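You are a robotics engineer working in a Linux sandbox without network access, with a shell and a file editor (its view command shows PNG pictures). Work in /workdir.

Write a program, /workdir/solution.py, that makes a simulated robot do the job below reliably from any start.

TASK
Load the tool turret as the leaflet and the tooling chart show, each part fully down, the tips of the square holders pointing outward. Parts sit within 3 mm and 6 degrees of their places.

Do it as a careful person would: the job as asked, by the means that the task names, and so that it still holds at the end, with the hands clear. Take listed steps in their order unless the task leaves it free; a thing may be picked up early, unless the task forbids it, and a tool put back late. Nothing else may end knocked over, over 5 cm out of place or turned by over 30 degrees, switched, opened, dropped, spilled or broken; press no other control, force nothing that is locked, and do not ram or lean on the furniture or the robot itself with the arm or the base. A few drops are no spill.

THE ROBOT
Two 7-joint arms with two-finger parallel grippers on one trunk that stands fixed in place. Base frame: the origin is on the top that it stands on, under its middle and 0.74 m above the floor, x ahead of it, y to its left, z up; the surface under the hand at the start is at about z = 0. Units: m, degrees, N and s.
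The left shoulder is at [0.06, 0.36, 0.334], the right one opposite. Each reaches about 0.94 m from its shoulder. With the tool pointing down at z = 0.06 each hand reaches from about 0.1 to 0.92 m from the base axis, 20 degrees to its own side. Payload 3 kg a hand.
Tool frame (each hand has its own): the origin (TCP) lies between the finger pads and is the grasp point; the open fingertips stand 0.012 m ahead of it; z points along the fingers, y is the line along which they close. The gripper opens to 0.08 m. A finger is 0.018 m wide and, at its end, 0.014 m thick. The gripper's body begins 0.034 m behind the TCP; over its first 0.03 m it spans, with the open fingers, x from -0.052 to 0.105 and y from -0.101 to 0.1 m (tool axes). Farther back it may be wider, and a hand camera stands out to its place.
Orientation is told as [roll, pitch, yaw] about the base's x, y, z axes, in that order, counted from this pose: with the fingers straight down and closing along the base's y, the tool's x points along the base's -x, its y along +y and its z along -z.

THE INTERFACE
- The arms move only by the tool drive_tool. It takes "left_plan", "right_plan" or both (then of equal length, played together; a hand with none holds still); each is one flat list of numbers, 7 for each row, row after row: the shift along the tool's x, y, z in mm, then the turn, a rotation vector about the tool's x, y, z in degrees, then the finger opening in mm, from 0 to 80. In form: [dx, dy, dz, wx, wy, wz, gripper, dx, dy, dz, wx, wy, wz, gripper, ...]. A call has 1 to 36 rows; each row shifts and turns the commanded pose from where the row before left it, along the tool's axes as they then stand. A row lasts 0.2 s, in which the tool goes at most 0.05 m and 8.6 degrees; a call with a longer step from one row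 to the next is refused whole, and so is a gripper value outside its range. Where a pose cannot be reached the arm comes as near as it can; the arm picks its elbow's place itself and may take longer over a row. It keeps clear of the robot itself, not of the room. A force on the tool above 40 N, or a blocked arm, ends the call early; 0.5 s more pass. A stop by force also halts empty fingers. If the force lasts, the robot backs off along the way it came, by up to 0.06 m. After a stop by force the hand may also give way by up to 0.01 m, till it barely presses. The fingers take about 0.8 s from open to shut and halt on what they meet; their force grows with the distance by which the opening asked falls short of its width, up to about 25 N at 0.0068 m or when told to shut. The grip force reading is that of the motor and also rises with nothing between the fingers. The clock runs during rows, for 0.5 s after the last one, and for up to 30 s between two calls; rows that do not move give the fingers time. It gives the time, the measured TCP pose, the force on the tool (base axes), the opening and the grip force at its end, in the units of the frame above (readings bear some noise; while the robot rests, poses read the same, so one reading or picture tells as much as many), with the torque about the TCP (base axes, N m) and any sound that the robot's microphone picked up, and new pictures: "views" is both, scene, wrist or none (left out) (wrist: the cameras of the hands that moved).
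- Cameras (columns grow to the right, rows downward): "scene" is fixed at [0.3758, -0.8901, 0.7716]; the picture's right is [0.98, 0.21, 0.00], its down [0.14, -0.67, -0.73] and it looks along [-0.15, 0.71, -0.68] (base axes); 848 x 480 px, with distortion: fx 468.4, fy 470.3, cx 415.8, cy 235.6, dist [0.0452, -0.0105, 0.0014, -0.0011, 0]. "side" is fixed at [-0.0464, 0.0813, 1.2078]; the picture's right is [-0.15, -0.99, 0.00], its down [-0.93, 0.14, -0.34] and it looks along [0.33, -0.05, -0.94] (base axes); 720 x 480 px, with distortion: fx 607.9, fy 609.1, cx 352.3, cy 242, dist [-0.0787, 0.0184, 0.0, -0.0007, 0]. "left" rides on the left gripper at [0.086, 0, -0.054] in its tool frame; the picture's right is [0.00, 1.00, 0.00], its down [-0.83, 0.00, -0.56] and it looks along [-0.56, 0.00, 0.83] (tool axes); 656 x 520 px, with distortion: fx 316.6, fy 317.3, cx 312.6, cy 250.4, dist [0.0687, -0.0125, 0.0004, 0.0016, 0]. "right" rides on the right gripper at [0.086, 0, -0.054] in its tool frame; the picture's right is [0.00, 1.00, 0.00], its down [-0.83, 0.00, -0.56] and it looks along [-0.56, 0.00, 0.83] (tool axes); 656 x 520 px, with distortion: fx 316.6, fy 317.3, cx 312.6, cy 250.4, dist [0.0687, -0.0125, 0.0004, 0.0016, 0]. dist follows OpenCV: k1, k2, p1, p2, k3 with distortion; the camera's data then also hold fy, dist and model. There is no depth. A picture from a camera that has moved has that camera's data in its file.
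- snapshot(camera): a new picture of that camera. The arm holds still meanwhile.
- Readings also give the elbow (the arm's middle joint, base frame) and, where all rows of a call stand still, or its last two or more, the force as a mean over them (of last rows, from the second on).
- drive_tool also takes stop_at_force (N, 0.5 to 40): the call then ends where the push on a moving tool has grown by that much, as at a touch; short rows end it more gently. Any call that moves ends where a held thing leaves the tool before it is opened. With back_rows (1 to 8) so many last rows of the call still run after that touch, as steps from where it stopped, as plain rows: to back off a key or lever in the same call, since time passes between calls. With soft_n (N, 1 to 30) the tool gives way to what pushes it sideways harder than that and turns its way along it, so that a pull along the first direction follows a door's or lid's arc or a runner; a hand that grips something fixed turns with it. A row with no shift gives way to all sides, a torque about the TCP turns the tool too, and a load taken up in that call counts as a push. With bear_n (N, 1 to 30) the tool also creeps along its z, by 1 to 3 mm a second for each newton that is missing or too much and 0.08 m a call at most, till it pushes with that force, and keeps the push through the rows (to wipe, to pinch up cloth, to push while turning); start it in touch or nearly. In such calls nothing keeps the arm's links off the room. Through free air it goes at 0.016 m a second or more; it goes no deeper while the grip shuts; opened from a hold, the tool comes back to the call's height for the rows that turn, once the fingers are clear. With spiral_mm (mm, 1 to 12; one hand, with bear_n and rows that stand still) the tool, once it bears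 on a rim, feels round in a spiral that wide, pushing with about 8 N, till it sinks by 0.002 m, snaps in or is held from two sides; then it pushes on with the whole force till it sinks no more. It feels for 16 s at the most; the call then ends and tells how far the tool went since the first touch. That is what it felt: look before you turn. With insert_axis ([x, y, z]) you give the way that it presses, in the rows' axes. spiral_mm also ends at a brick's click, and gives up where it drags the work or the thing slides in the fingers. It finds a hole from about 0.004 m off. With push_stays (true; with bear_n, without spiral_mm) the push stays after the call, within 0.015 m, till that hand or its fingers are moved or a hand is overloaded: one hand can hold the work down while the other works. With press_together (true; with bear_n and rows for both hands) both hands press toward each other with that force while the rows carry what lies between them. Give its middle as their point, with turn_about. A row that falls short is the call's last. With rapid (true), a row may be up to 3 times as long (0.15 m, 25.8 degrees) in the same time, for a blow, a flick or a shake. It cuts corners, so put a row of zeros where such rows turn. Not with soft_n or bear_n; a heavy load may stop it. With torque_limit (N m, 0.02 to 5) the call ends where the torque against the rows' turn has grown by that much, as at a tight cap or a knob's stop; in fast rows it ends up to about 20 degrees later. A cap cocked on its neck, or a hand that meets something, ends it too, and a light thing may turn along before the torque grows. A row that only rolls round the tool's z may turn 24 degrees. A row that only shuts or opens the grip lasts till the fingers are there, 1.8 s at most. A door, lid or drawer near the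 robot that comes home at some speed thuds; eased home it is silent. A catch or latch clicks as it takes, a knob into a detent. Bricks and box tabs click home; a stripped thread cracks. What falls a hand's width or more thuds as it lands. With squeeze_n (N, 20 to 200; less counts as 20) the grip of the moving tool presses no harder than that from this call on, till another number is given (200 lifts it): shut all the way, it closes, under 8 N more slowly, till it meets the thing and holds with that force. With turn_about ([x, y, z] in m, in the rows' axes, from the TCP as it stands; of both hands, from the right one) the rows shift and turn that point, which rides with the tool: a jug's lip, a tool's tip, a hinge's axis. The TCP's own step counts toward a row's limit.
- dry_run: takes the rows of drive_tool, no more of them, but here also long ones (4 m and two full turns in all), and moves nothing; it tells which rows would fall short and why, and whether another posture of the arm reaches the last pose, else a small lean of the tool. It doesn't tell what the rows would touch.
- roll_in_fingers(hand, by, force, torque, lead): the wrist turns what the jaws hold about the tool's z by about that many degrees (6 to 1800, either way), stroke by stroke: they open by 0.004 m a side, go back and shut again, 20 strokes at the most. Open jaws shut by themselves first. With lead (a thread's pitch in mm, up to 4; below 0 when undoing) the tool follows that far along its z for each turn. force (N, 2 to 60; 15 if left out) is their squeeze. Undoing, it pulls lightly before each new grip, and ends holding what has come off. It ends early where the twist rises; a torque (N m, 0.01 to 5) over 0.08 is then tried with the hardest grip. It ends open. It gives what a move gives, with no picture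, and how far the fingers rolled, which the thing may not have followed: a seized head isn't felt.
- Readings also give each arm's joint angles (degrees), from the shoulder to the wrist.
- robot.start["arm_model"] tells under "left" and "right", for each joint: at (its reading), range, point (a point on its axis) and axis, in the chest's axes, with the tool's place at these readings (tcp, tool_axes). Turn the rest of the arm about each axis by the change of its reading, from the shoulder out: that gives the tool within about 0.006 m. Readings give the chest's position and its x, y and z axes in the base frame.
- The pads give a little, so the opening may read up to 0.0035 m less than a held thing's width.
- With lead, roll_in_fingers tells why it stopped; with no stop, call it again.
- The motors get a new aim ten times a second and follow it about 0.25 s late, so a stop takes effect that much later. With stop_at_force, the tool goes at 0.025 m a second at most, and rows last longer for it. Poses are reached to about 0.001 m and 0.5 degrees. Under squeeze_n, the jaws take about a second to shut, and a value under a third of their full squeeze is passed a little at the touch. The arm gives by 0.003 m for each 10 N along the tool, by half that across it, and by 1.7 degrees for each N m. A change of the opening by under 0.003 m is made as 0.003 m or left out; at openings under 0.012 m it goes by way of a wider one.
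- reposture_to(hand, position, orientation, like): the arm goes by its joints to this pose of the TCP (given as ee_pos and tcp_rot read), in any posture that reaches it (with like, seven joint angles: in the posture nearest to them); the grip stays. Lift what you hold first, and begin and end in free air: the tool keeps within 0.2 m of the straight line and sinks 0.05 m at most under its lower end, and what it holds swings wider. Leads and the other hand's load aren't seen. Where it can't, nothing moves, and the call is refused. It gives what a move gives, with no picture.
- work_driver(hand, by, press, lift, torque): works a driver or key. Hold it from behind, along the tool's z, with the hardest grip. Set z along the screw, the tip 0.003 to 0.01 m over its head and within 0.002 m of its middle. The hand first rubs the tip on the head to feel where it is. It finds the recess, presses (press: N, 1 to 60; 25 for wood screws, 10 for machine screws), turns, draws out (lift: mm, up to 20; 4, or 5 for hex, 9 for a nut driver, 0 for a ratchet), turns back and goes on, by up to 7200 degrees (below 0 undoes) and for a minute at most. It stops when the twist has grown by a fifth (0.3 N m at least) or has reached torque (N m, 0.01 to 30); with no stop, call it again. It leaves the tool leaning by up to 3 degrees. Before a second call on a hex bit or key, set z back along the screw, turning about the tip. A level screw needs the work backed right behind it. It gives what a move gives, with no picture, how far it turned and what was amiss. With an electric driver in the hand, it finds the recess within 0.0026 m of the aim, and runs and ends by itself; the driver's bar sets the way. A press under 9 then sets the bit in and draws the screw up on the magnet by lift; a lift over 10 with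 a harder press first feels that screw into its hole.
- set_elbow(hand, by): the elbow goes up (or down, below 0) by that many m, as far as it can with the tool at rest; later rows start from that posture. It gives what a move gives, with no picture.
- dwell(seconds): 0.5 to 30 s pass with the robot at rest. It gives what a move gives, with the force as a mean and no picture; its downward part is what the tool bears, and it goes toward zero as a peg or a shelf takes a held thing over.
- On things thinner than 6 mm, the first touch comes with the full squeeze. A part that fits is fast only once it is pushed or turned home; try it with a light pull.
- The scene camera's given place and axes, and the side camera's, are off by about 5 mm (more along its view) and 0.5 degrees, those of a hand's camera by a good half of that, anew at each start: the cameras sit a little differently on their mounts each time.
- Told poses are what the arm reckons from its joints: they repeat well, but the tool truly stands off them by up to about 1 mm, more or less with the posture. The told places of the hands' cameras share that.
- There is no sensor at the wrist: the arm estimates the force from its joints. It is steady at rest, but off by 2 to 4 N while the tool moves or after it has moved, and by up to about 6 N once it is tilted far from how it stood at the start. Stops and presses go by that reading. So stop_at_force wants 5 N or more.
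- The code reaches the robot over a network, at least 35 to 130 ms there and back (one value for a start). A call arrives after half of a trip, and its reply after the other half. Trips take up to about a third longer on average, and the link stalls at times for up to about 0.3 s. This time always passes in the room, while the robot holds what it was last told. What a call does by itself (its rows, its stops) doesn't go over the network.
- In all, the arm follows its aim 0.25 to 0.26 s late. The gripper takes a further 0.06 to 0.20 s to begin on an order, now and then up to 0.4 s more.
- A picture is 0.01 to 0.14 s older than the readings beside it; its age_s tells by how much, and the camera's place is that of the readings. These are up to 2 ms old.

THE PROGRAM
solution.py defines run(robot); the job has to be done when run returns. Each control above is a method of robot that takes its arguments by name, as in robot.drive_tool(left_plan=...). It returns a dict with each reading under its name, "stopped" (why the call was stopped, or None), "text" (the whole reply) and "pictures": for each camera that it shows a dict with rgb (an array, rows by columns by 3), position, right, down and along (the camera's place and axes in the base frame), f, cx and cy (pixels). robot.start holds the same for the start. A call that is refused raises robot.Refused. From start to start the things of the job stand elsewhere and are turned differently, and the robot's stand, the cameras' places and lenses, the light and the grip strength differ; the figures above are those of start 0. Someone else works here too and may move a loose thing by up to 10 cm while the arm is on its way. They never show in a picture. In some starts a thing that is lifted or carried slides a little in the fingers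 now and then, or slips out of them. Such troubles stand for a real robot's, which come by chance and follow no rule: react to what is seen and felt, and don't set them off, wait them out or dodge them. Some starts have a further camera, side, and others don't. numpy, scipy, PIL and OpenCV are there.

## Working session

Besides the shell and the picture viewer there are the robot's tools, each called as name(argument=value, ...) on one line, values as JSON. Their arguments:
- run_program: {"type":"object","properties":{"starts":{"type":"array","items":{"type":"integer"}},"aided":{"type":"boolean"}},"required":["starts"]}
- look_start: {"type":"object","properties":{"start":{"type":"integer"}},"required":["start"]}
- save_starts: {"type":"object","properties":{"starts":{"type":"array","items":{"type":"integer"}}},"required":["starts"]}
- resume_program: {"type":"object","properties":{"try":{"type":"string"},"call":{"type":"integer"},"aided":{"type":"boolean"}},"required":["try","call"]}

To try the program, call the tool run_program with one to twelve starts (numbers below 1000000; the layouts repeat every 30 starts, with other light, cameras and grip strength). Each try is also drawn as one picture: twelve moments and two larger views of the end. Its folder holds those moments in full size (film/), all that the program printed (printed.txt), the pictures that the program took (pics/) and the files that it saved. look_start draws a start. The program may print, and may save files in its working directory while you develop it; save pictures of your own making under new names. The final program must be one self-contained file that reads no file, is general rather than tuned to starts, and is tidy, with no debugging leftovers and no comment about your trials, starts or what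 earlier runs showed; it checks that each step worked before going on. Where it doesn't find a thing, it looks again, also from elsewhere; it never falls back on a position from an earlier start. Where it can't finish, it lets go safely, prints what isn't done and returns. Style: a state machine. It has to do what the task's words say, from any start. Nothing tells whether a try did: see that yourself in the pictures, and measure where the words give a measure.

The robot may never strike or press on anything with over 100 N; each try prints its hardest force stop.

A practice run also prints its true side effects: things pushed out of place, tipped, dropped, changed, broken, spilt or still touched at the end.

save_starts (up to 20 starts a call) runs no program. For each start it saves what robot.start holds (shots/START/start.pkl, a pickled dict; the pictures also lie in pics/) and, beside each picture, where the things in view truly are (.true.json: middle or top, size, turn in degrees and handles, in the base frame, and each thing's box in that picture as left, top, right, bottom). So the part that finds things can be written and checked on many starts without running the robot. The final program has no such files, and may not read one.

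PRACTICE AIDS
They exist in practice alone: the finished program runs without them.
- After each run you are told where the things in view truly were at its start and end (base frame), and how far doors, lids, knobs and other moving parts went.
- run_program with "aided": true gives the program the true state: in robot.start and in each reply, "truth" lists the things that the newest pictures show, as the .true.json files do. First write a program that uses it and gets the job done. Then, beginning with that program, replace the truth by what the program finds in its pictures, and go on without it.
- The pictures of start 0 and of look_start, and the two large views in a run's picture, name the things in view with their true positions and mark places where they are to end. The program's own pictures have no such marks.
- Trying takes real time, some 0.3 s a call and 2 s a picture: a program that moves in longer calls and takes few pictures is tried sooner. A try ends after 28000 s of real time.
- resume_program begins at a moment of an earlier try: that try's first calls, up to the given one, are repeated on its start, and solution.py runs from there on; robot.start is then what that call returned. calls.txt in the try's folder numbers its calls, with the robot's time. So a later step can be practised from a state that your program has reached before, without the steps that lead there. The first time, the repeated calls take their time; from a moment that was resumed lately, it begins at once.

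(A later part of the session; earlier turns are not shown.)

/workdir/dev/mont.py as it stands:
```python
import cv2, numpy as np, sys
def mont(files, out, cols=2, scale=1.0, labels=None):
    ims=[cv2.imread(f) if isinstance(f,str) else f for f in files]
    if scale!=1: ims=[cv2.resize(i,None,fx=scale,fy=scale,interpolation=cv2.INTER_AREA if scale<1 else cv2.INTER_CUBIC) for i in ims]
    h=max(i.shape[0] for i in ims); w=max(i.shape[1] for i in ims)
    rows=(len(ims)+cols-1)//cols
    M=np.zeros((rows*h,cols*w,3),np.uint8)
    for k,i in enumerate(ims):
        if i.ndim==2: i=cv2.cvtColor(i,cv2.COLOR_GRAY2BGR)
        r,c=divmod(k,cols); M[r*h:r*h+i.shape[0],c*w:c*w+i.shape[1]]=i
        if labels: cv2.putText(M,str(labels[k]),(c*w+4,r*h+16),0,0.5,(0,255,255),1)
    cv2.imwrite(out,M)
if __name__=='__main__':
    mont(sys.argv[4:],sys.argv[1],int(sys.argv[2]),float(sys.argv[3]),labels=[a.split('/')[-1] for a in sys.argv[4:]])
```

View /workdir/view/m0.png

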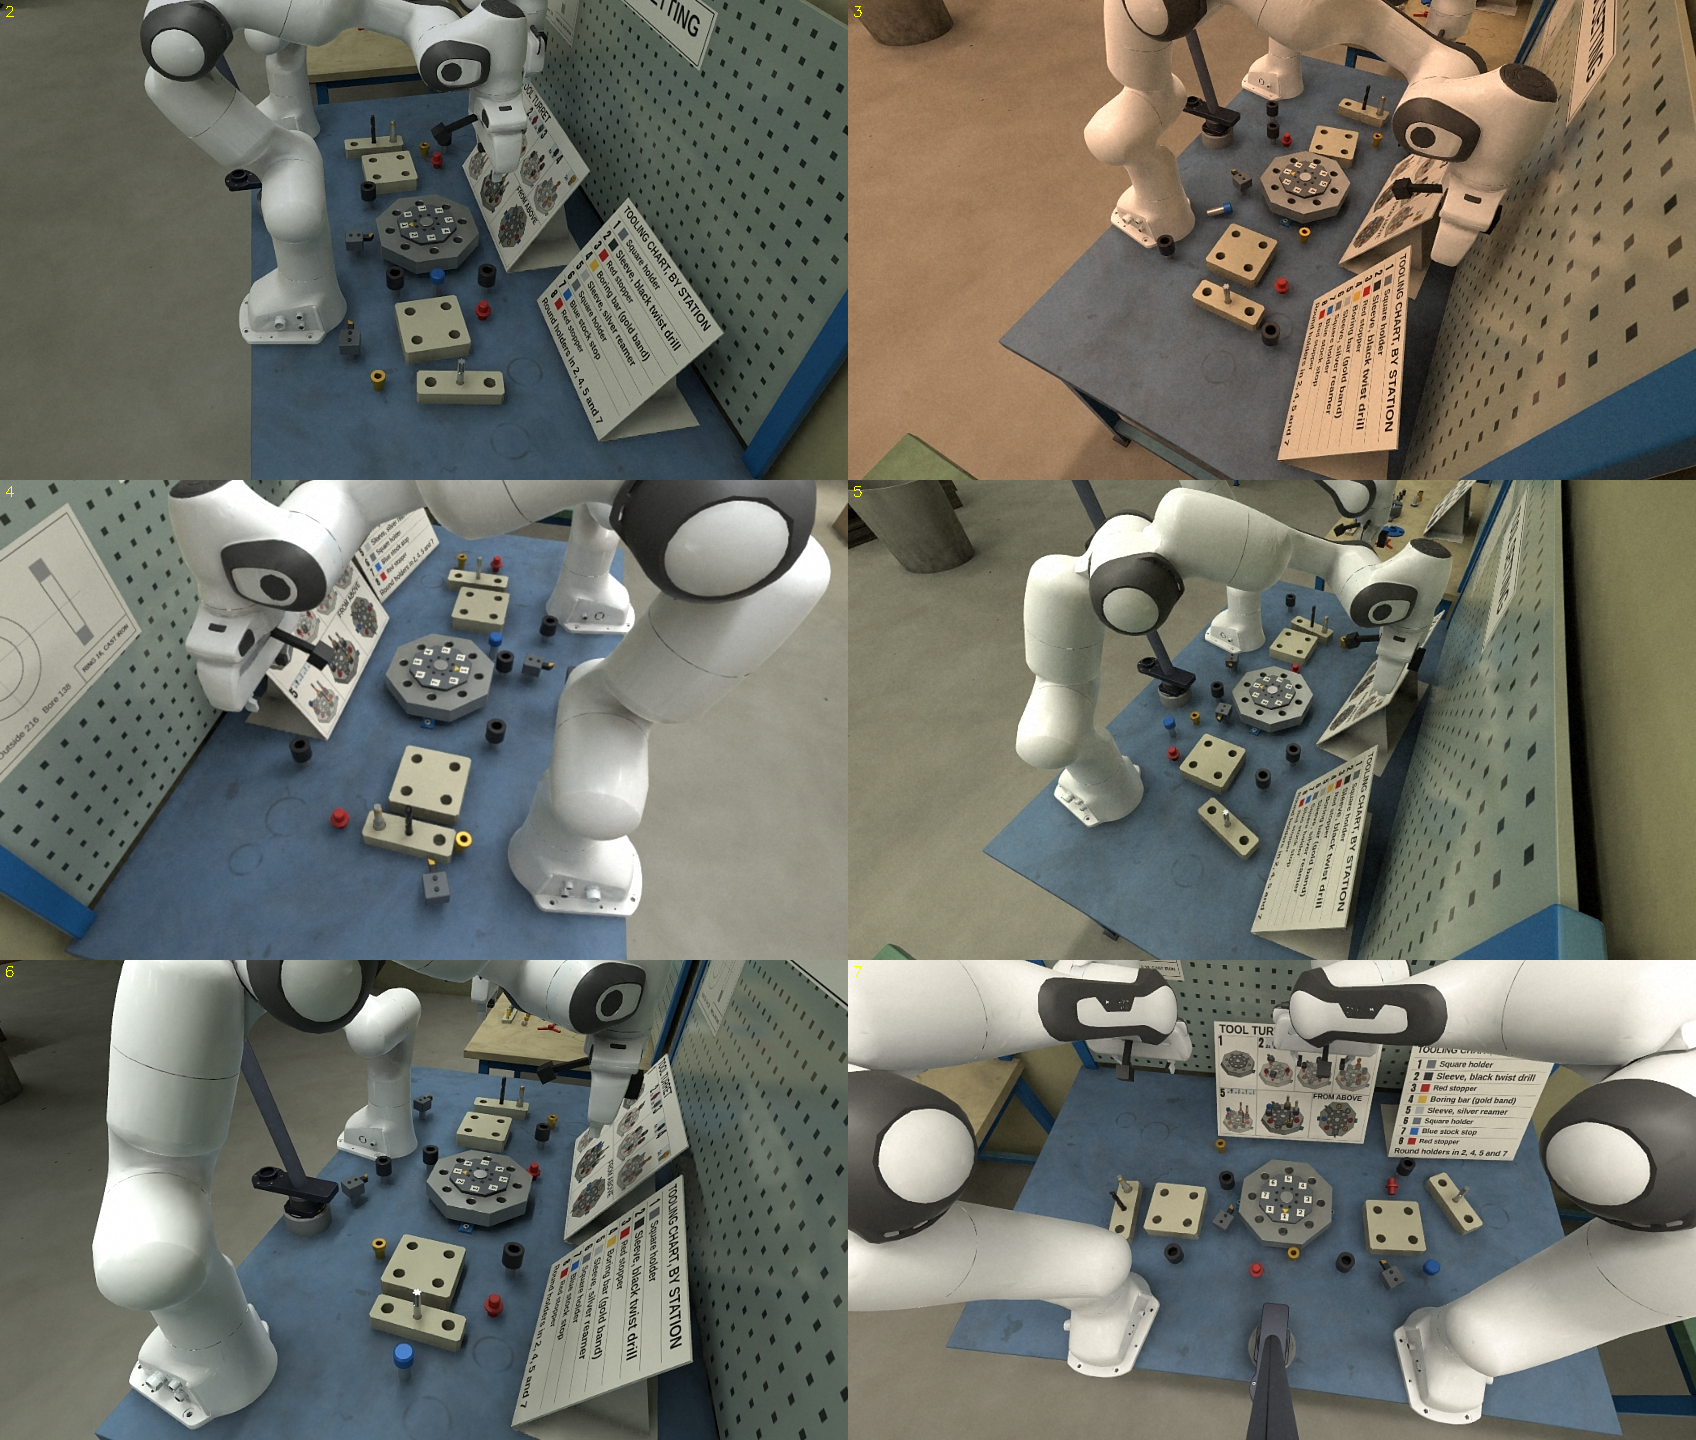

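View /workdir/view/m1.png

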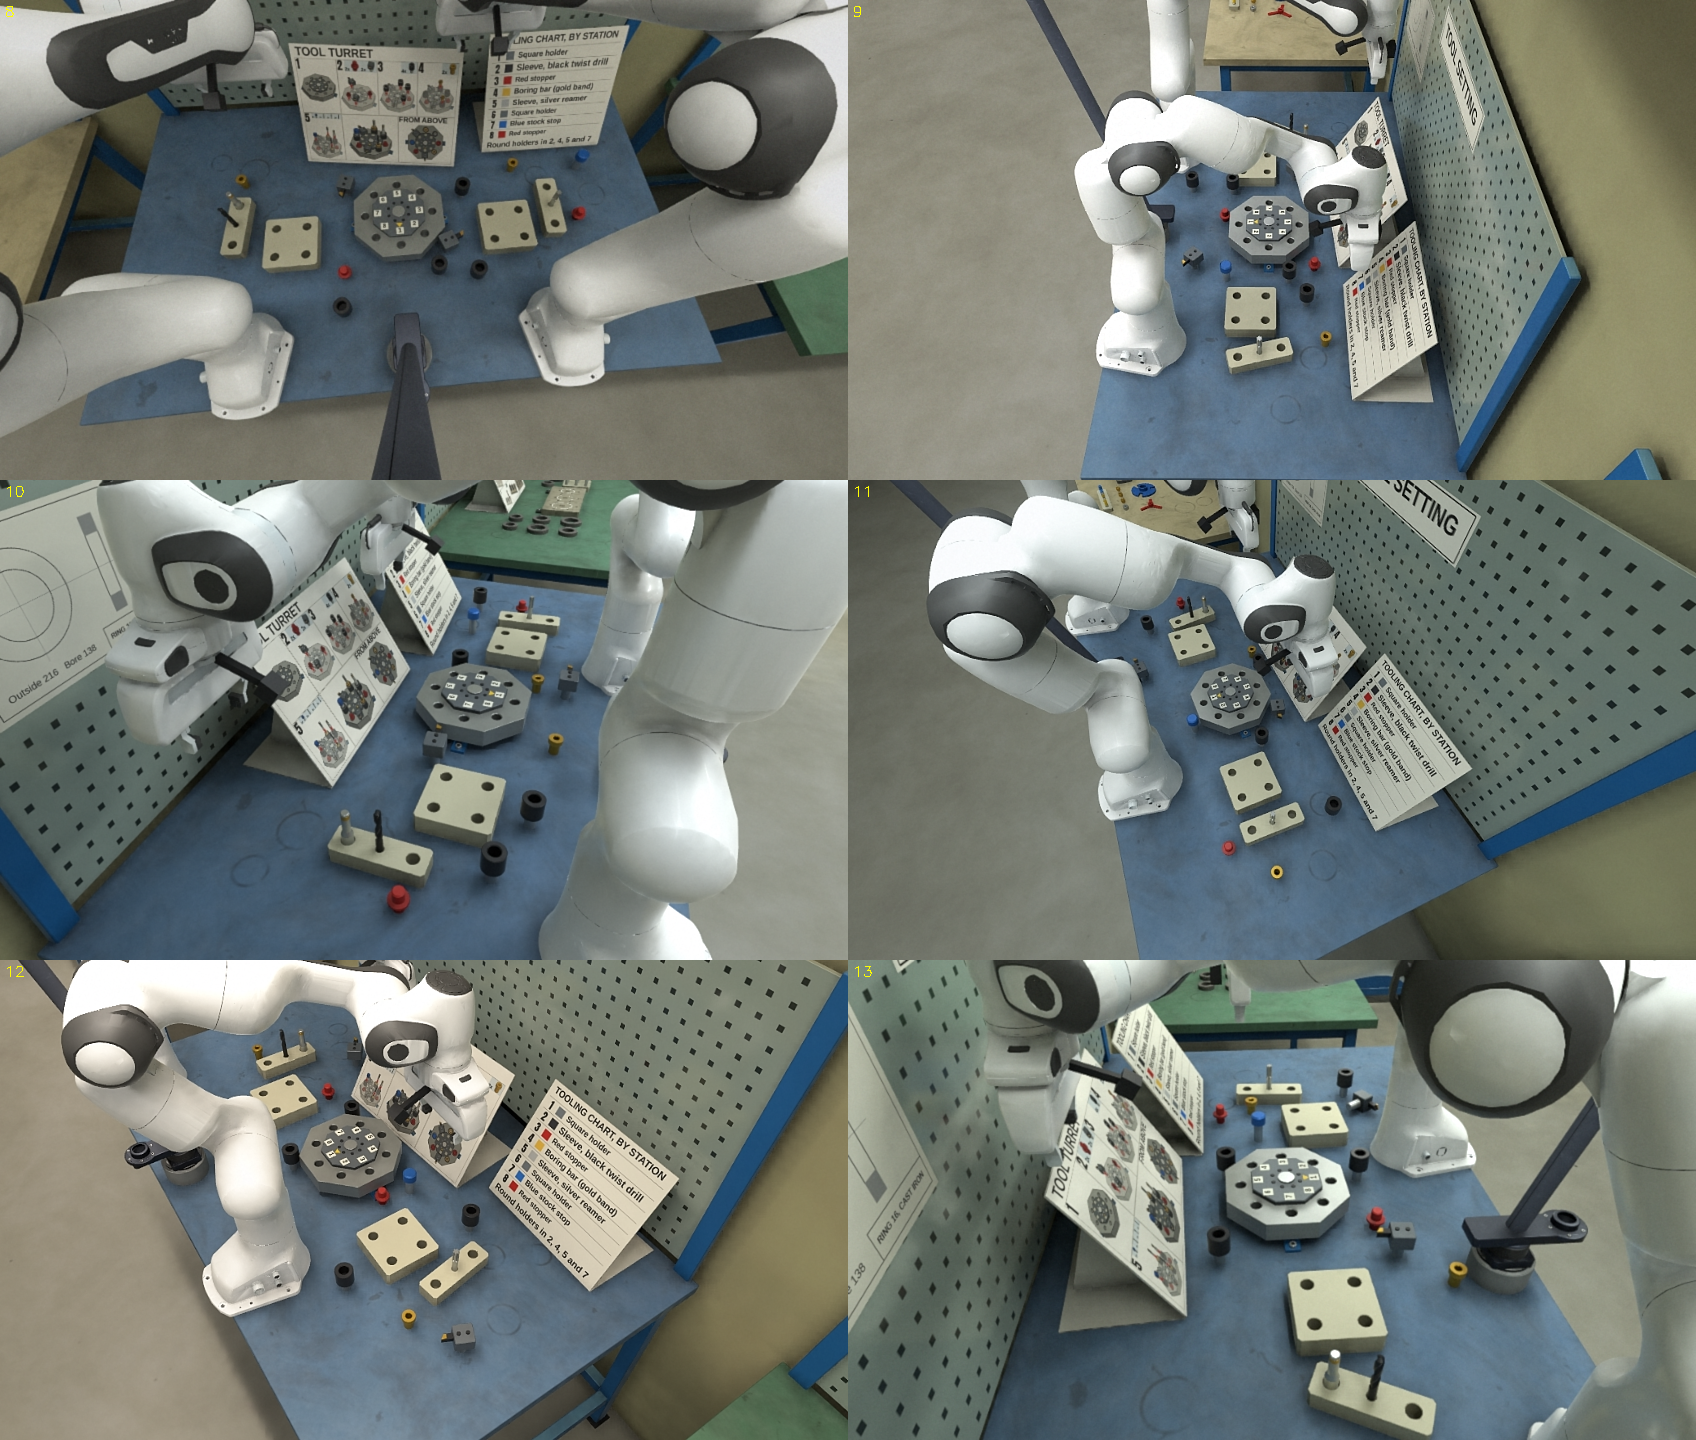

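View /workdir/view/m2.png

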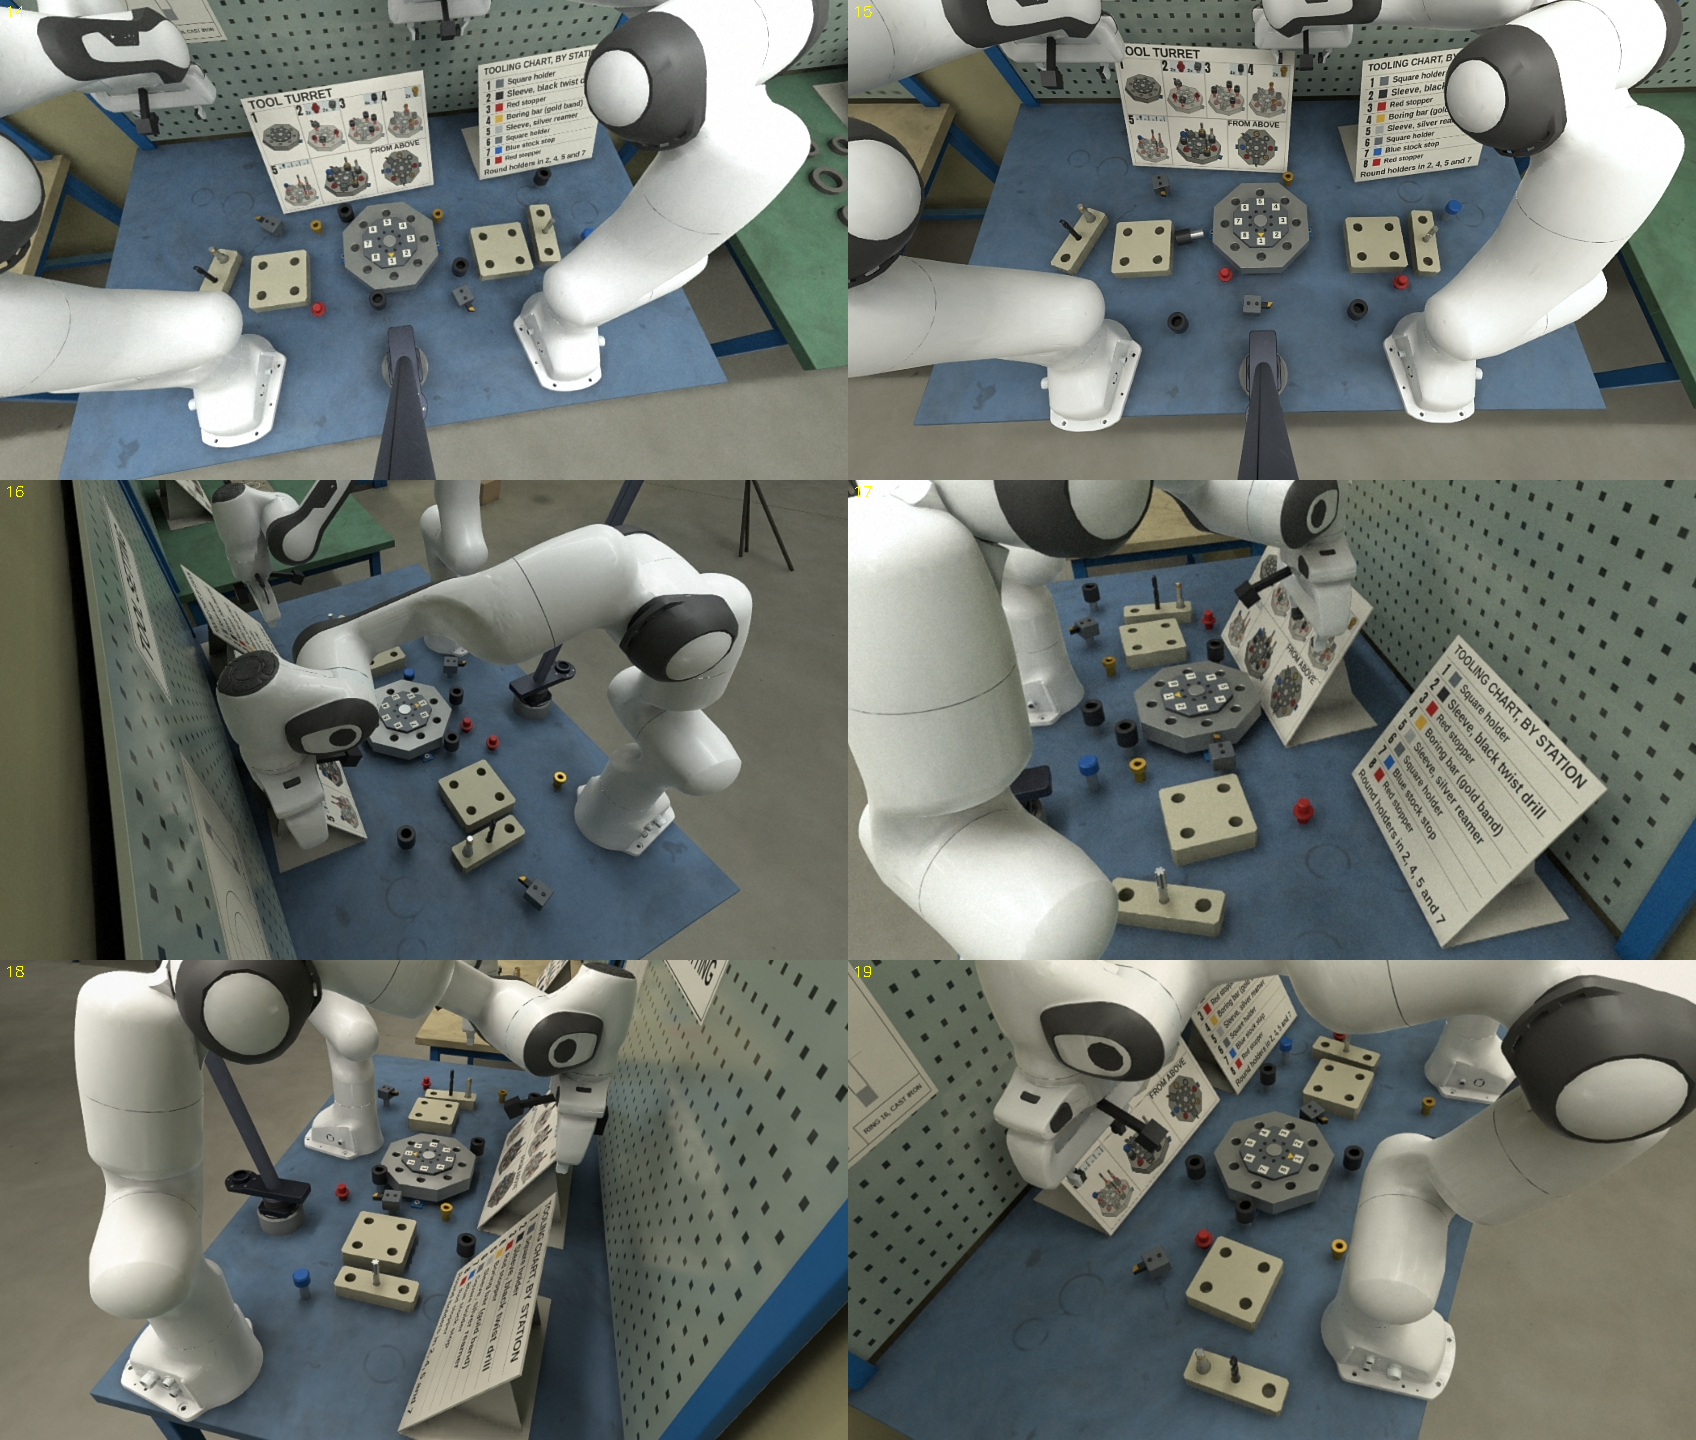

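View /workdir/view/m3.png

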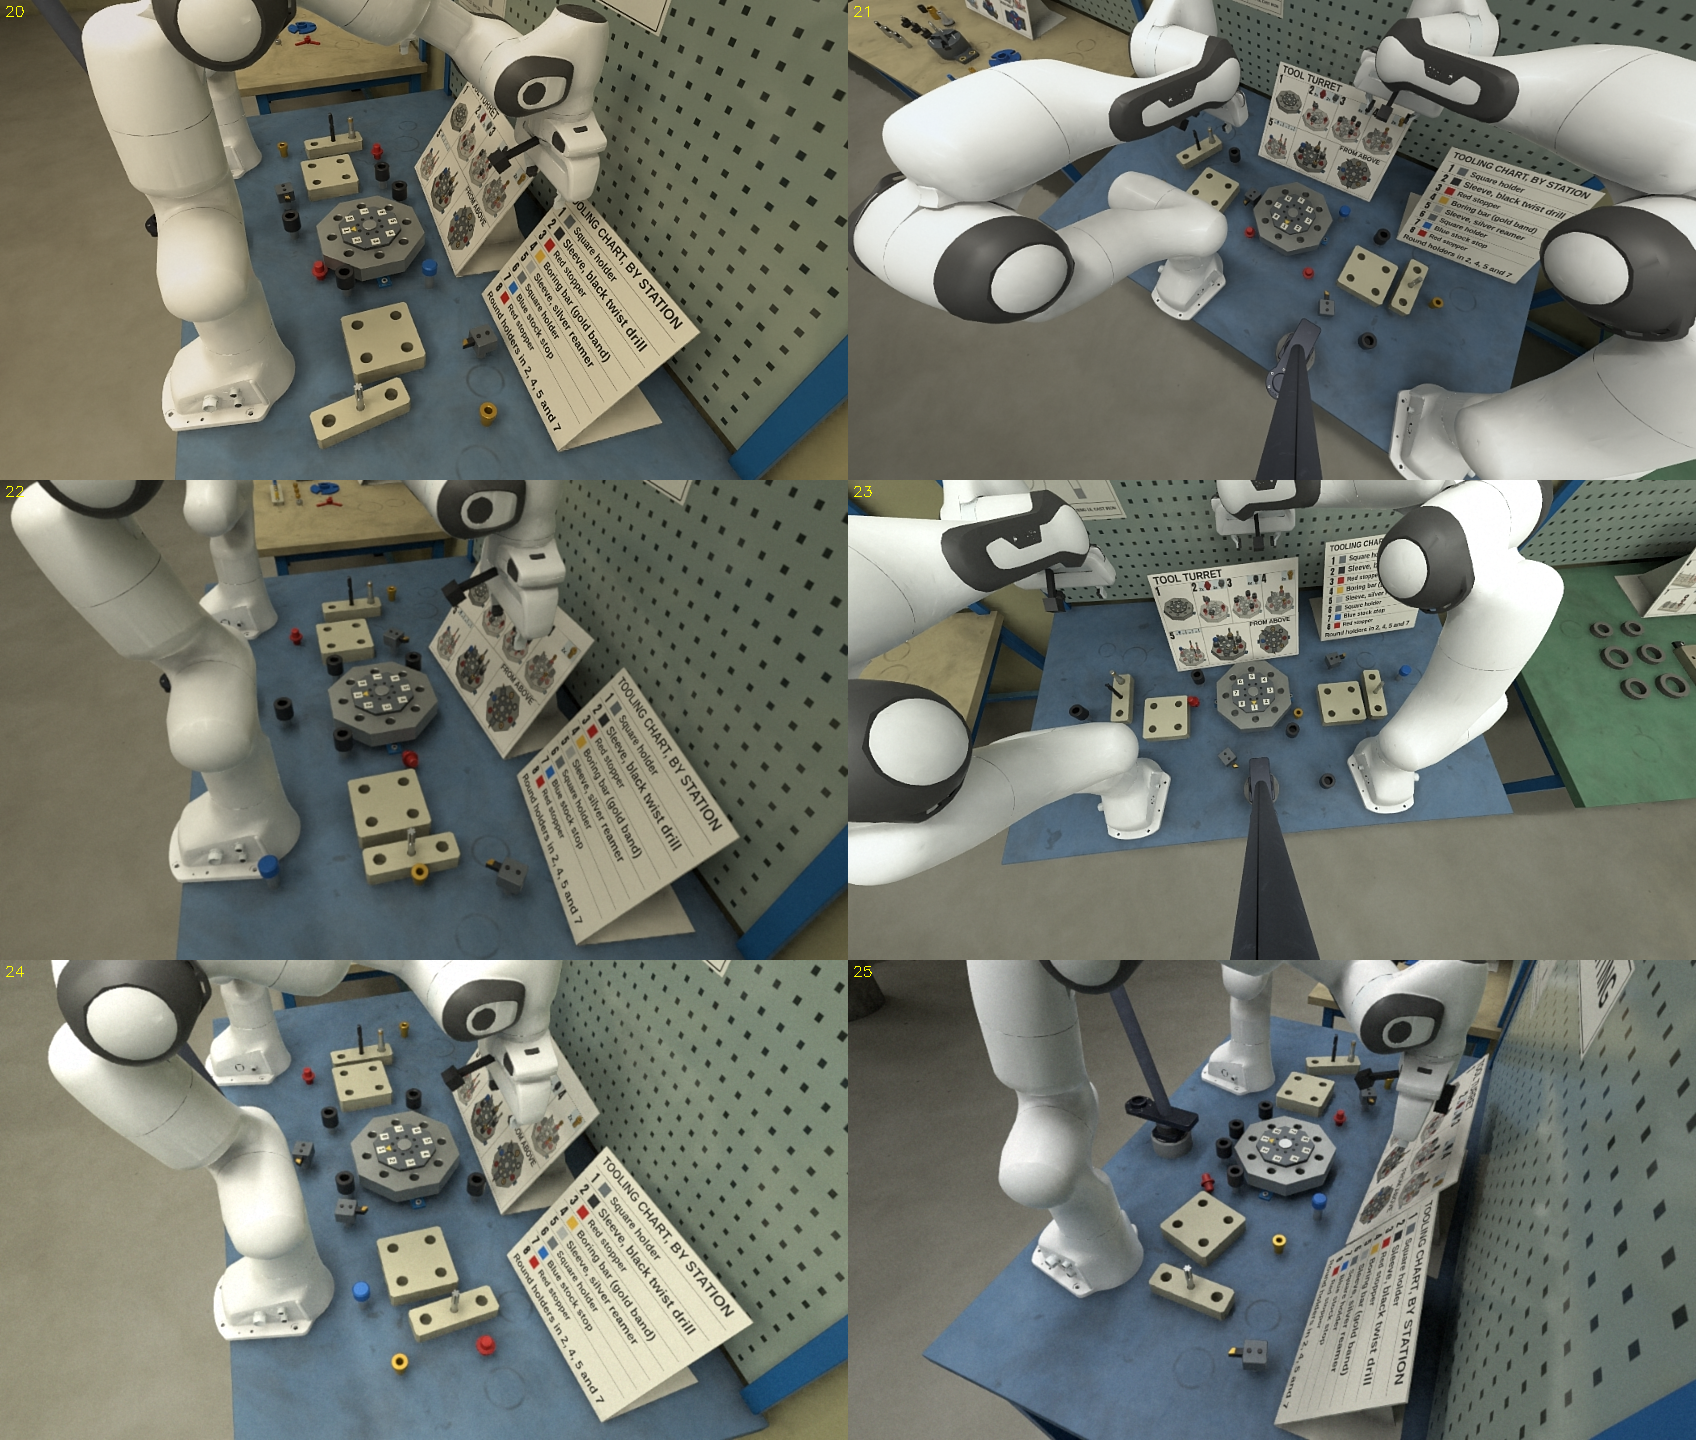

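```bash
cd /workdir; cat > dev/lib0.py <<'E'
import numpy as np, pickle, os, time
from scipy.spatial.transform import Rotation as Rot
R0=np.diag([-1.,1,-1])
def rpy(r,p,y): return Rot.from_euler('xyz',[r,p,y],degrees=True).as_matrix()@R0
class Bot:
    def __init__(s,robot):
        s.r=robot; s.last=robot.start; s.grip={'left':80,'right':80}; s.log=[]
    def pose(s,h): return np.array(s.last[h+'_ee_pos']), rpy(*s.last[h+'_tcp_rot'])
    def rows(s,h,p,R,g,step=0.045,turn=8.0):
        p0,Ra=s.pose(h)
        rv=Rot.from_matrix(Ra.T@R).as_rotvec()
        n=int(max(1,np.ceil(np.linalg.norm(p-p0)/step),np.ceil(np.degrees(np.linalg.norm(rv))/turn)))
        out=[]
        for i in range(n):
            Ri=Ra@Rot.from_rotvec(rv*i/n).as_matrix()
            out+=list(Ri.T@(p-p0)/n*1000)+list(np.degrees(rv/n))+[g]
        return [float(x) for x in out]
    def move(s,h,p,R,g=None,step=0.045,turn=8.0,**kw):
        p=np.array(p,float)
        if g is not None: s.grip[h]=g
        rows=s.rows(h,p,R,s.grip[h],step,turn)
        while rows:
            t=time.time()
            s.last=s.r.drive_tool(**{h+'_plan':rows[:36*7]},**kw); rows=rows[36*7:]
            q,Q=s.pose(h)
            print(h,'err',np.round((q-p)*1000,1),np.round(np.degrees(Rot.from_matrix(R.T@Q).as_rotvec()),1),'F',s.last[h+'_force'],'w',s.last[h+'_width'],'q',s.last[h+'_joint angles'],'stop',s.last['stopped'],'clk',s.last['clock'],round(time.time()-t,1))
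            if s.last['stopped']: print(s.last['text']); break
        return s.last
    def snap(s,c,tag=''):
        t=time.time()
        r=s.r.snapshot(camera=c)
        s.log.append((tag,c,r))
        print('snap',c,tag,round(time.time()-t,1))
        return r
    def save(s):
        pickle.dump(s.log,open('log.pkl','wb'))
E
cat > dev/exp1.py <<'E'
def run(robot):
    print(os.getcwd(), os.listdir('.'), os.path.exists('/workdir/dev/lib0.py'), os.cpu_count())
    print([a for a in dir(robot) if not a.startswith('_')])
    b=Bot(robot)
    r=b.move('right',[0.40,-0.40,0.36],rpy(0,0,0)); print(r['text']); print(r.keys())
    b.move('left',[0.42,0.22,0.33],rpy(0,0,0))
    b.move('left',[0.50,0.22,0.22],rpy(0,-15,0)); r=b.snap('left','leaf1'); print(r['text'], r.keys())
    b.move('left',[0.51,0.12,0.22],rpy(0,-15,0)); b.snap('left','leaf2')
    b.move('left',[0.52,0.02,0.22],rpy(0,-15,0)); b.snap('left','leaf3')
    b.move('left',[0.47,0.02,0.14],rpy(0,-10,0)); b.snap('left','leaf4')
    b.move('left',[0.46,0.12,0.14],rpy(0,-10,0)); b.snap('left','leaf5')
    b.move('left',[0.45,0.22,0.14],rpy(0,-10,0)); b.snap('left','leaf6')
    b.move('left',[0.30,0.0,0.2],rpy(0,0,0)); b.snap('left','tur1')
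    b.move('left',[0.28,0.0,0.11],rpy(0,0,0)); b.snap('left','tur2')
    b.move('left',[0.38,0.0,0.16],rpy(0,30,0)); b.snap('left','tur3')
    b.move('left',[0.30,0.25,0.36],rpy(0,30,0)); b.snap('left','over')
    b.move('left',[0.28,0.42,0.17],rpy(0,0,0)); b.snap('left','tools')
    b.move('left',[0.38,0.22,0.10],rpy(0,0,0)); b.snap('left','stopper')
    print(robot.dry_run(left_plan=[0,0,0,0,0,170,80]))
    print(robot.dry_run(left_plan=[0,0,0,0,0,-170,80]))
    b.snap('scene'); b.snap('side')
    b.save()
E
cat dev/lib0.py dev/exp1.py > solution.py
```

```text
(no output)
```

run_program(starts=[0], aided=true)

```text
start 0: the program ran to its end; ended at 23 s after 30 calls; force stops 0; side effects: none; picture: runs/004_start0/film.png
truly, at the start (base frame, m): round tool holder middle [0.475, 0.374, 0.034], turned 93.0 degrees; round tool holder middle [0.187, 0.09, 0.034], turned -27.0 degrees; round tool holder middle [0.339, -0.485, 0.034], turned -4.0 degrees; round tool holder middle [0.463, -0.157, 0.034], turned -68.0 degrees; square tool holder middle [0.155, 0.21, 0.033], turned -62.0 degrees; square tool holder middle [0.295, -0.329, 0.033], turned -10.0 degrees; blanking stopper middle [0.386, 0.254, 0.022], turned 129.0 degrees; blanking stopper middle [0.122, -0.16, 0.022], turned -76.0 degrees; reducing sleeve middle [0.419, 0.176, 0.019], turned 107.0 degrees; reducing sleeve middle [0.067, -0.235, 0.019], turned -113.0 degrees; twist drill middle [0.279, 0.426, 0.062], turned -74.0 degrees; reamer middle [0.315, -0.4, 0.049], turned -90.0 degrees; boring bar middle [0.332, 0.441, 0.05], turned -74.0 degrees; stock stop middle [0.217, -0.474, 0.034], turned 35.0 degrees; leaflet middle [0.609, 0.12, 0.133], turned -84.0 degrees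; tooling chart middle [0.644, -0.378, 0.133], turned -88.0 degrees
truly, at the end (base frame, m): round tool holder middle [0.475, 0.374, 0.034], turned 93.0 degrees; round tool holder middle [0.187, 0.09, 0.034], turned -27.0 degrees; round tool holder middle [0.339, -0.485, 0.034], turned -4.0 degrees; round tool holder middle [0.463, -0.157, 0.034], turned -68.0 degrees; square tool holder middle [0.155, 0.21, 0.033], turned -62.0 degrees; square tool holder middle [0.295, -0.329, 0.033], turned -10.0 degrees; blanking stopper middle [0.386, 0.254, 0.022], turned 129.0 degrees; blanking stopper middle [0.122, -0.16, 0.022], turned -76.0 degrees; reducing sleeve middle [0.419, 0.176, 0.019], turned 107.0 degrees; reducing sleeve middle [0.067, -0.235, 0.019], turned -113.0 degrees; twist drill middle [0.279, 0.426, 0.062], turned -74.0 degrees; reamer middle [0.315, -0.4, 0.049], turned -90.0 degrees; boring bar middle [0.332, 0.441, 0.05], turned -74.0 degrees; stock stop middle [0.217, -0.474, 0.034], turned 35.0 degrees; tool stand middle [0.279, 0.426, 0.016], turned -74.0 degrees; holder stand middle [0.299, 0.282, 0.019], turned -90.0 degrees
osture reaches the last pose from here; it does with the tool turned by [9.0, -12.0, -1.0] degrees about the base axes)', 'truth': [{'name': 'round tool holder', 'centre': [0.475, 0.374, 0.034], 'size': [0.039, 0.039, 0.068], 'yaw': 93.0, 'tilt': 0, 'foot_top_z': [0.0, 0.068]}, {'name': 'round tool holder', 'centre': [0.187, 0.09, 0.034], 'size': [0.039, 0.039, 0.068], 'yaw': -27.0, 'tilt': 0, 'foot_top_z': [0.0, 0.068]}, {'name': 'round tool holder', 'centre': [0.339, -0.485, 0.034], 'size': [0.039, 0.039, 0.068], 'yaw': -4.0, 'tilt': 0, 'foot_top_z': [0.0, 0.068]}, {'name': 'round tool holder', 'centre': [0.463, -0.157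, 0.034], 'size': [0.039, 0.039, 0.068], 'yaw': -68.0, 'tilt': 0, 'foot_top_z': [0.0, 0.068]}, {'name': 'square tool holder', 'centre': [0.155, 0.21, 0.033], 'size': [0.064, 0.04, 0.065], 'yaw': -62.0, 'tilt': 0, 'foot_top_z': [0.0, 0.065]}, {'name': 'square tool holder', 'centre': [0.295, -0.329, 0.033], 'size': [0.064, 0.04, 0.065], 'yaw': -10.0, 'tilt': 0, 'foot_top_z': [0.0, 0.065]}, {'name': 'blanking stopper', 'centre': [0.386, 0.254, 0.022], 'size': [0.034, 0.034, 0.044], 'yaw': 129.0, 'tilt': 0, 'foot_top_z': [0.0, 0.044]}, {'name': 'blanking stopper', 'centre': [0.122, -0.16, 0.022], 'size': [0.034, 0.034, 0.044], 'yaw': -76.0, 'tilt': 0, 'foot_top_z': [0.0, 0.044]}, {'name': 'reducing sleeve', 'centre': [0.419, 0.176, 0.019], 'size': [0.028, 0.028, 0.038], 'yaw': 107.0, 'tilt': 0, 'foot_top_z': [0.0, 0.038]}, {'name': 'reducing sleeve', 'centre': [0.067, -0.235, 0.019], 'size': [0.028, 0.028, 0.038], 'yaw': -113.0, 'tilt': 0, 'foot_top_z': [0.0, 0.038]}, {'name': 'twist drill', 'centre': [0.279, 0.426, 0.062], 'size': [0.012, 0.012, 0.116], 'yaw': -74.0, 'tilt': 0, 'foot_top_z': [0.004, 0.12]}, {'name': 'reamer', 'centre': [0.315, -0.4, 0.049], 'size': [0.013, 0.013, 0.09], 'yaw': -90.0, 'tilt': 0, 'foot_top_z': [0.004, 0.094]}, {'name': 'boring bar', 'centre': [0.332, 0.441, 0.05], 'size': [0.02, 0.02, 0.092], 'yaw': -74.0, 'tilt': 0, 'foot_top_z': [0.004, 0.096]}, {'name': 'stock stop', 'centre': [0.217, -0.474, 0.034], 'size': [0.032, 0.032, 0.068], 'yaw': 35.0, 'tilt': 0, 'foot_top_z': [0.0, 0.068]}, {'name': 'tool stand', 'centre': [0.279, 0.426, 0.016], 'size': [0.052, 0.162, 0.032], 'yaw': -74.0, 'tilt': 0, 'foot_top_z': [0.0, 0.032]}, {'name': 'holder stand', 'centre': [0.299, 0.282, 0.019], 'size': [0.132, 0.132, 0.038], 'yaw': -90.0, 'tilt': 0, 'foot_top_z':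 [0.0, 0.038]}], 'pictures': {}}
snap scene  1.3
snap side  1.2
```

```bash
cd /workdir; ls runs/004_start0 runs/004_start0/pics runs/004_start0/film | head -90; cut -c1-900 runs/004_start0/printed.txt; cat runs/004_start0/calls.txt | cut -c1-200 | head -10
```

```text
runs/004_start0:
calls.txt
film
film.png
log.pkl
pics
printed.txt
solution.py

runs/004_start0/film:
00_0s.png
01_5s.png
02_5s.png
03_10s.png
04_10s.png
05_16s.png
06_16s.png
07_22s.png
08_22s.png
09_23s.png
10_23s.png
11_23s.png

runs/004_start0/pics:
000_left.json
000_left.png
000_right.json
000_right.png
000_scene.json
000_scene.png
000_side.json
000_side.png
005_left.json
005_left.png
007_left.json
007_left.png
009_left.json
009_left.png
011_left.json
011_left.png
014_left.json
014_left.png
016_left.json
016_left.png
018_left.json
018_left.png
020_left.json
020_left.png
023_left.json
023_left.png
025_left.json
025_left.png
028_left.json
028_left.png
030_left.json
030_left.png
033_scene.json
033_scene.png
034_side.json
034_side.png
/workdir/runs/004_start0 ['.link', 'solution.py', 'printed.txt', 'pics'] True 2
['Refused', 'start']
right err [-0.1  0.7  0. ] [-0.2 -0.2 -0.1] F [1.1, -0.8, -0.8] w 0.0801 q [5.5, -39.5, -10.7, 150.4, -7.1, 68.6, -0.3] stop None clk 2.4 1.1
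clock: 2.4
left_ee_pos: [0.4726, 0.3695, 0.3539]
left_tcp_rot: [0.0, 0.0, 0.0]
left_force: [0.3, 0.2, -0.4]
left_wrist_torque: [-0.19, 0.06, -0.01]
left_width: 0.0801
left_finger_force: 0.0
left_joint angles: [-1.4, -24.6, 0.0, 140.6, 0.0, 64.0, -1.3]
left_elbow: [0.0041, 0.3591, 0.656]
right_ee_pos: [0.3999, -0.3993, 0.36]
right_tcp_rot: [0.2, -0.2, 0.1]
right_force: [1.1, -0.8, -0.8]
right_wrist_torque: [0.1, -0.02, 0.07]
right_width: 0.0801
right_finger_force: 0.1
right_joint angles: [5.5, -39.5, -10.7, 150.4, -7.1, 68.6, -0.3]
right_elbow: [-0.0759, -0.3888, 0.629]
right joints allow a turn about the tool's z of: [180.0, -260.0]
chest position: [-0.0001, 0.0, 0.334]
chest axes: [[1.0, -0.0001, 0.0], [0.0001, 1.0, 0.0], [0.0, 0.0, 1.0]]
dict_keys(['stopped', 'text', 'clock', 'left_ee_pos', 'left_tcp_rot', 'left_force', 'left_wrist_torque', 'left_width', 'left_finger_force', 'left_joint angles', 'left_elbow', 'right_ee_pos', 'right_tcp_rot', 'right_force', 'right_wrist_torque', 'right_width', 'right_finger_force', 'right_joint angles', 'right_elbow', "right joints allow a turn about the tool's z of", 'chest position', 'chest axes', 'truth', 'pictures'])
left err [-1.  -0.6 -0.5] [-0.2 -0.1 -0.1] F [0.8, 0.3, -1.4] w 0.0801 q [7.4, -29.2, 13.1, 147.4, 7.0, 61.3, 15.6] stop None clk 3.7 0.8
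left err [ 0.3 -0.3  0.9] [-0.1  0.3 -0.1] F [-0.7, -0.9, -0.2] w 0.0801 q [0.6, -9.6, 18.0, 152.4, -4.8, 22.9, 23.1] stop None clk 5.1 0.9
snap left leaf1 1.4
taken dict_keys(['stopped', 'text', 'taken', 'truth', 'pictures'])
left err [0.  0.2 0.2] [ 0.1 -0.4 -0.1] F [0.0, -0.4, -0.7] w 0.0801 q [2.6, -1.6, 26.0, 143.0, -15.3, 25.7, 41.8] stop None clk 6.3 0.7
snap left leaf2 0.9
left err [-0.9 -0.1 -0.1] [0.3 0.1 0.3] F [0.0, 1.6, -1.4] w 0.0801 q [8.8, 9.3, 28.7, 129.4, -24.9, 32.6, 56.4] stop None clk 7.7 0.7
snap left leaf3 0.9
left err [0.  0.3 0.5] [-0.1  0.2  0.2] F [0.6, 0.1, -0.4] w 0.0801 q [11.9, 15.1, 26.9, 134.9, -29.5, 26.8, 63.3] stop None clk 8.9 0.8
snap left leaf4 1.1
left err [-0.3  0.2 -0.8] [-0.  -0.3 -0.2] F [0.8, -0.6, -1.7] w 0.0801 q [3.4, 5.6, 25.8, 148.8, -23.8, 18.6, 51.2] stop None clk 10.3 0.9
snap left leaf5 1.4
left err [-0.3 -0.3  0.2] [ 0.2  0.2 -0. ] F [-0.1, -1.9, -0.3] w 0.0801 q [-2.5, -2.4, 21.9, 159.5, -9.1, 13.6, 28.2] stop None clk 11.5 0.5
snap left leaf6 0.9
left err [ 0.   0.  -0.4] [-0.4 -0.2 -0.2] F [-0.1, 0.8, 0.4] w 0.0801 q [17.9, -9.0, 39.3, 148.7, 8.5, 38.8, 50.4] stop None clk 13.7 1.5
snap left tur1 1.0
left err [-0.2 -0.9 -0.6] [0.2 0.3 0.3] F [1.8, 0.2, -0.4] w 0.0801 q [17.7, 7.3, 38.7, 152.0, -11.0, 22.7, 66.1] stop None clk 14.9 0.6
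snap left tur2 1.1
left err [0.5 0.9 0.8] [-0.1  0.1  0.1] F [-0.4, 0.3, -1.0] w 0.0801 q [1.5, 20.4, 41.3, 124.3, 7.7, 62.7, 38.6] stop None clk 16.3 0.7
snap left tur3 1.4
left err [-2.3 -0.7 -0.8] [ 0.4 -0.4  0.1] F [-1.1, -0.7, -1.4] w 0.0801 q [-9.9, -37.1, 23.2, 144.4, 17.0, 100.6, 3.9] stop None clk 18.6 0.9
snap left over 1.1
left err [  3.  -35.   39.7] [-0.1  6.3 -0.3] F [0.0, -0.5, 0.3] w 0.0801 q [44.3, -81.0, -61.3, 173.7, -56.6, 89.1, 38.8] stop None clk 22.2 1.9
snap left tools 1.5
left err [-81.5 139.5  92.3] [-0.4  5.5 -0.4] F [0.2, -0.1, -0.4] w 0.0801 q [51.6, -76.0, -65.6, 173.2, -60.5, 83.0, 45.1] stop None clk 23.0 0.5
snap left stopper 0.9
{'stopped': None, 'text': 'every row is in reach', 'every row is in reach': '', 'truth': [{'name': 'round tool holder', 'centre': [0.475, 0.374, 0.034], 'size': [0.039, 0.039, 0.068], 'yaw': 93.0, 'tilt': 0, 'foot_top_z': [0.0, 0.068]}, {'name': 'round tool holder', 'centre': [0.187, 0.09, 0.034], 'size': [0.039, 0.039, 0.068], 'yaw': -27.0, 'tilt': 0, 'foot_top_z': [0.0, 0.068]}, {'name': 'round tool holder', 'centre': [0.339, -0.485, 0.034], 'size': [0.039, 0.039, 0.068], 'yaw': -4.0, 'tilt': 0, 'foot_top_z': [0.0, 0.068]}, {'name': 'round tool holder', 'centre': [0.463, -0.157, 0.034], 'size': [0.039, 0.039, 0.068], 'yaw': -68.0, 'tilt': 0, 'foot_top_z': [0.0, 0.068]}, {'name': 'square tool holder', 'centre': [0.155, 0.21, 0.033], 'size': [0.064, 0.04, 0.065], 'yaw': -62.0, 'tilt': 0, 'foot_top_z': [0.0, 0.065]}, {'name': 'square tool holder', 'centre': [0.295, -0.329, 0.033], 'size':
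{'stopped': None, 'text': 'left hand would fall short: row 1 (row 1: joint 4, 7 at its end (1 is at the shoulder); short by 0.001 m and 93.0 degrees; no clear posture reaches the last pose from here; it does with the tool turned by [9.0, -12.0, -1.0] degrees about the base axes)', 'left hand would fall short': 'row 1 (row 1: joint 4, 7 at its end (1 is at the shoulder); short by 0.001 m and 93.0 degrees; no clear posture reaches the last pose from here; it does with the tool turned by [9.0, -12.0, -1.0] degrees about the base axes)', 'truth': [{'name': 'round tool holder', 'centre': [0.475, 0.374, 0.034], 'size': [0.039, 0.039, 0.068], 'yaw': 93.0, 'tilt': 0, 'foot_top_z': [0.0, 0.068]}, {'name': 'round tool holder', 'centre': [0.187, 0.09, 0.034], 'size': [0.039, 0.039, 0.068], 'yaw': -27.0, 'tilt': 0, 'foot_top_z': [0.0, 0.068]}, {'name': 'round tool holder', 'centre': [0.339, -0.485, 
snap scene  1.3
snap side  1.2
1 2.4 s drive_tool
2 3.7 s drive_tool
3 5.1 s drive_tool
4 5.1 s snapshot
5 6.3 s drive_tool
6 6.4 s snapshot
7 7.7 s drive_tool
8 7.7 s snapshot
9 8.9 s drive_tool
10 8.9 s snapshot
```

```bash
cd /workdir; P=runs/004_start0/pics; python3 dev/mont.py view/a.png 3 1 $P/005_left.png $P/007_left.png $P/009_left.png $P/011_left.png $P/014_left.png $P/016_left.png;  python3 dev/mont.py view/b.png 3 1 $P/018_left.png $P/020_left.png $P/023_left.png $P/025_left.png $P/028_left.png $P/030_left.png
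```

```text
(no output)
```

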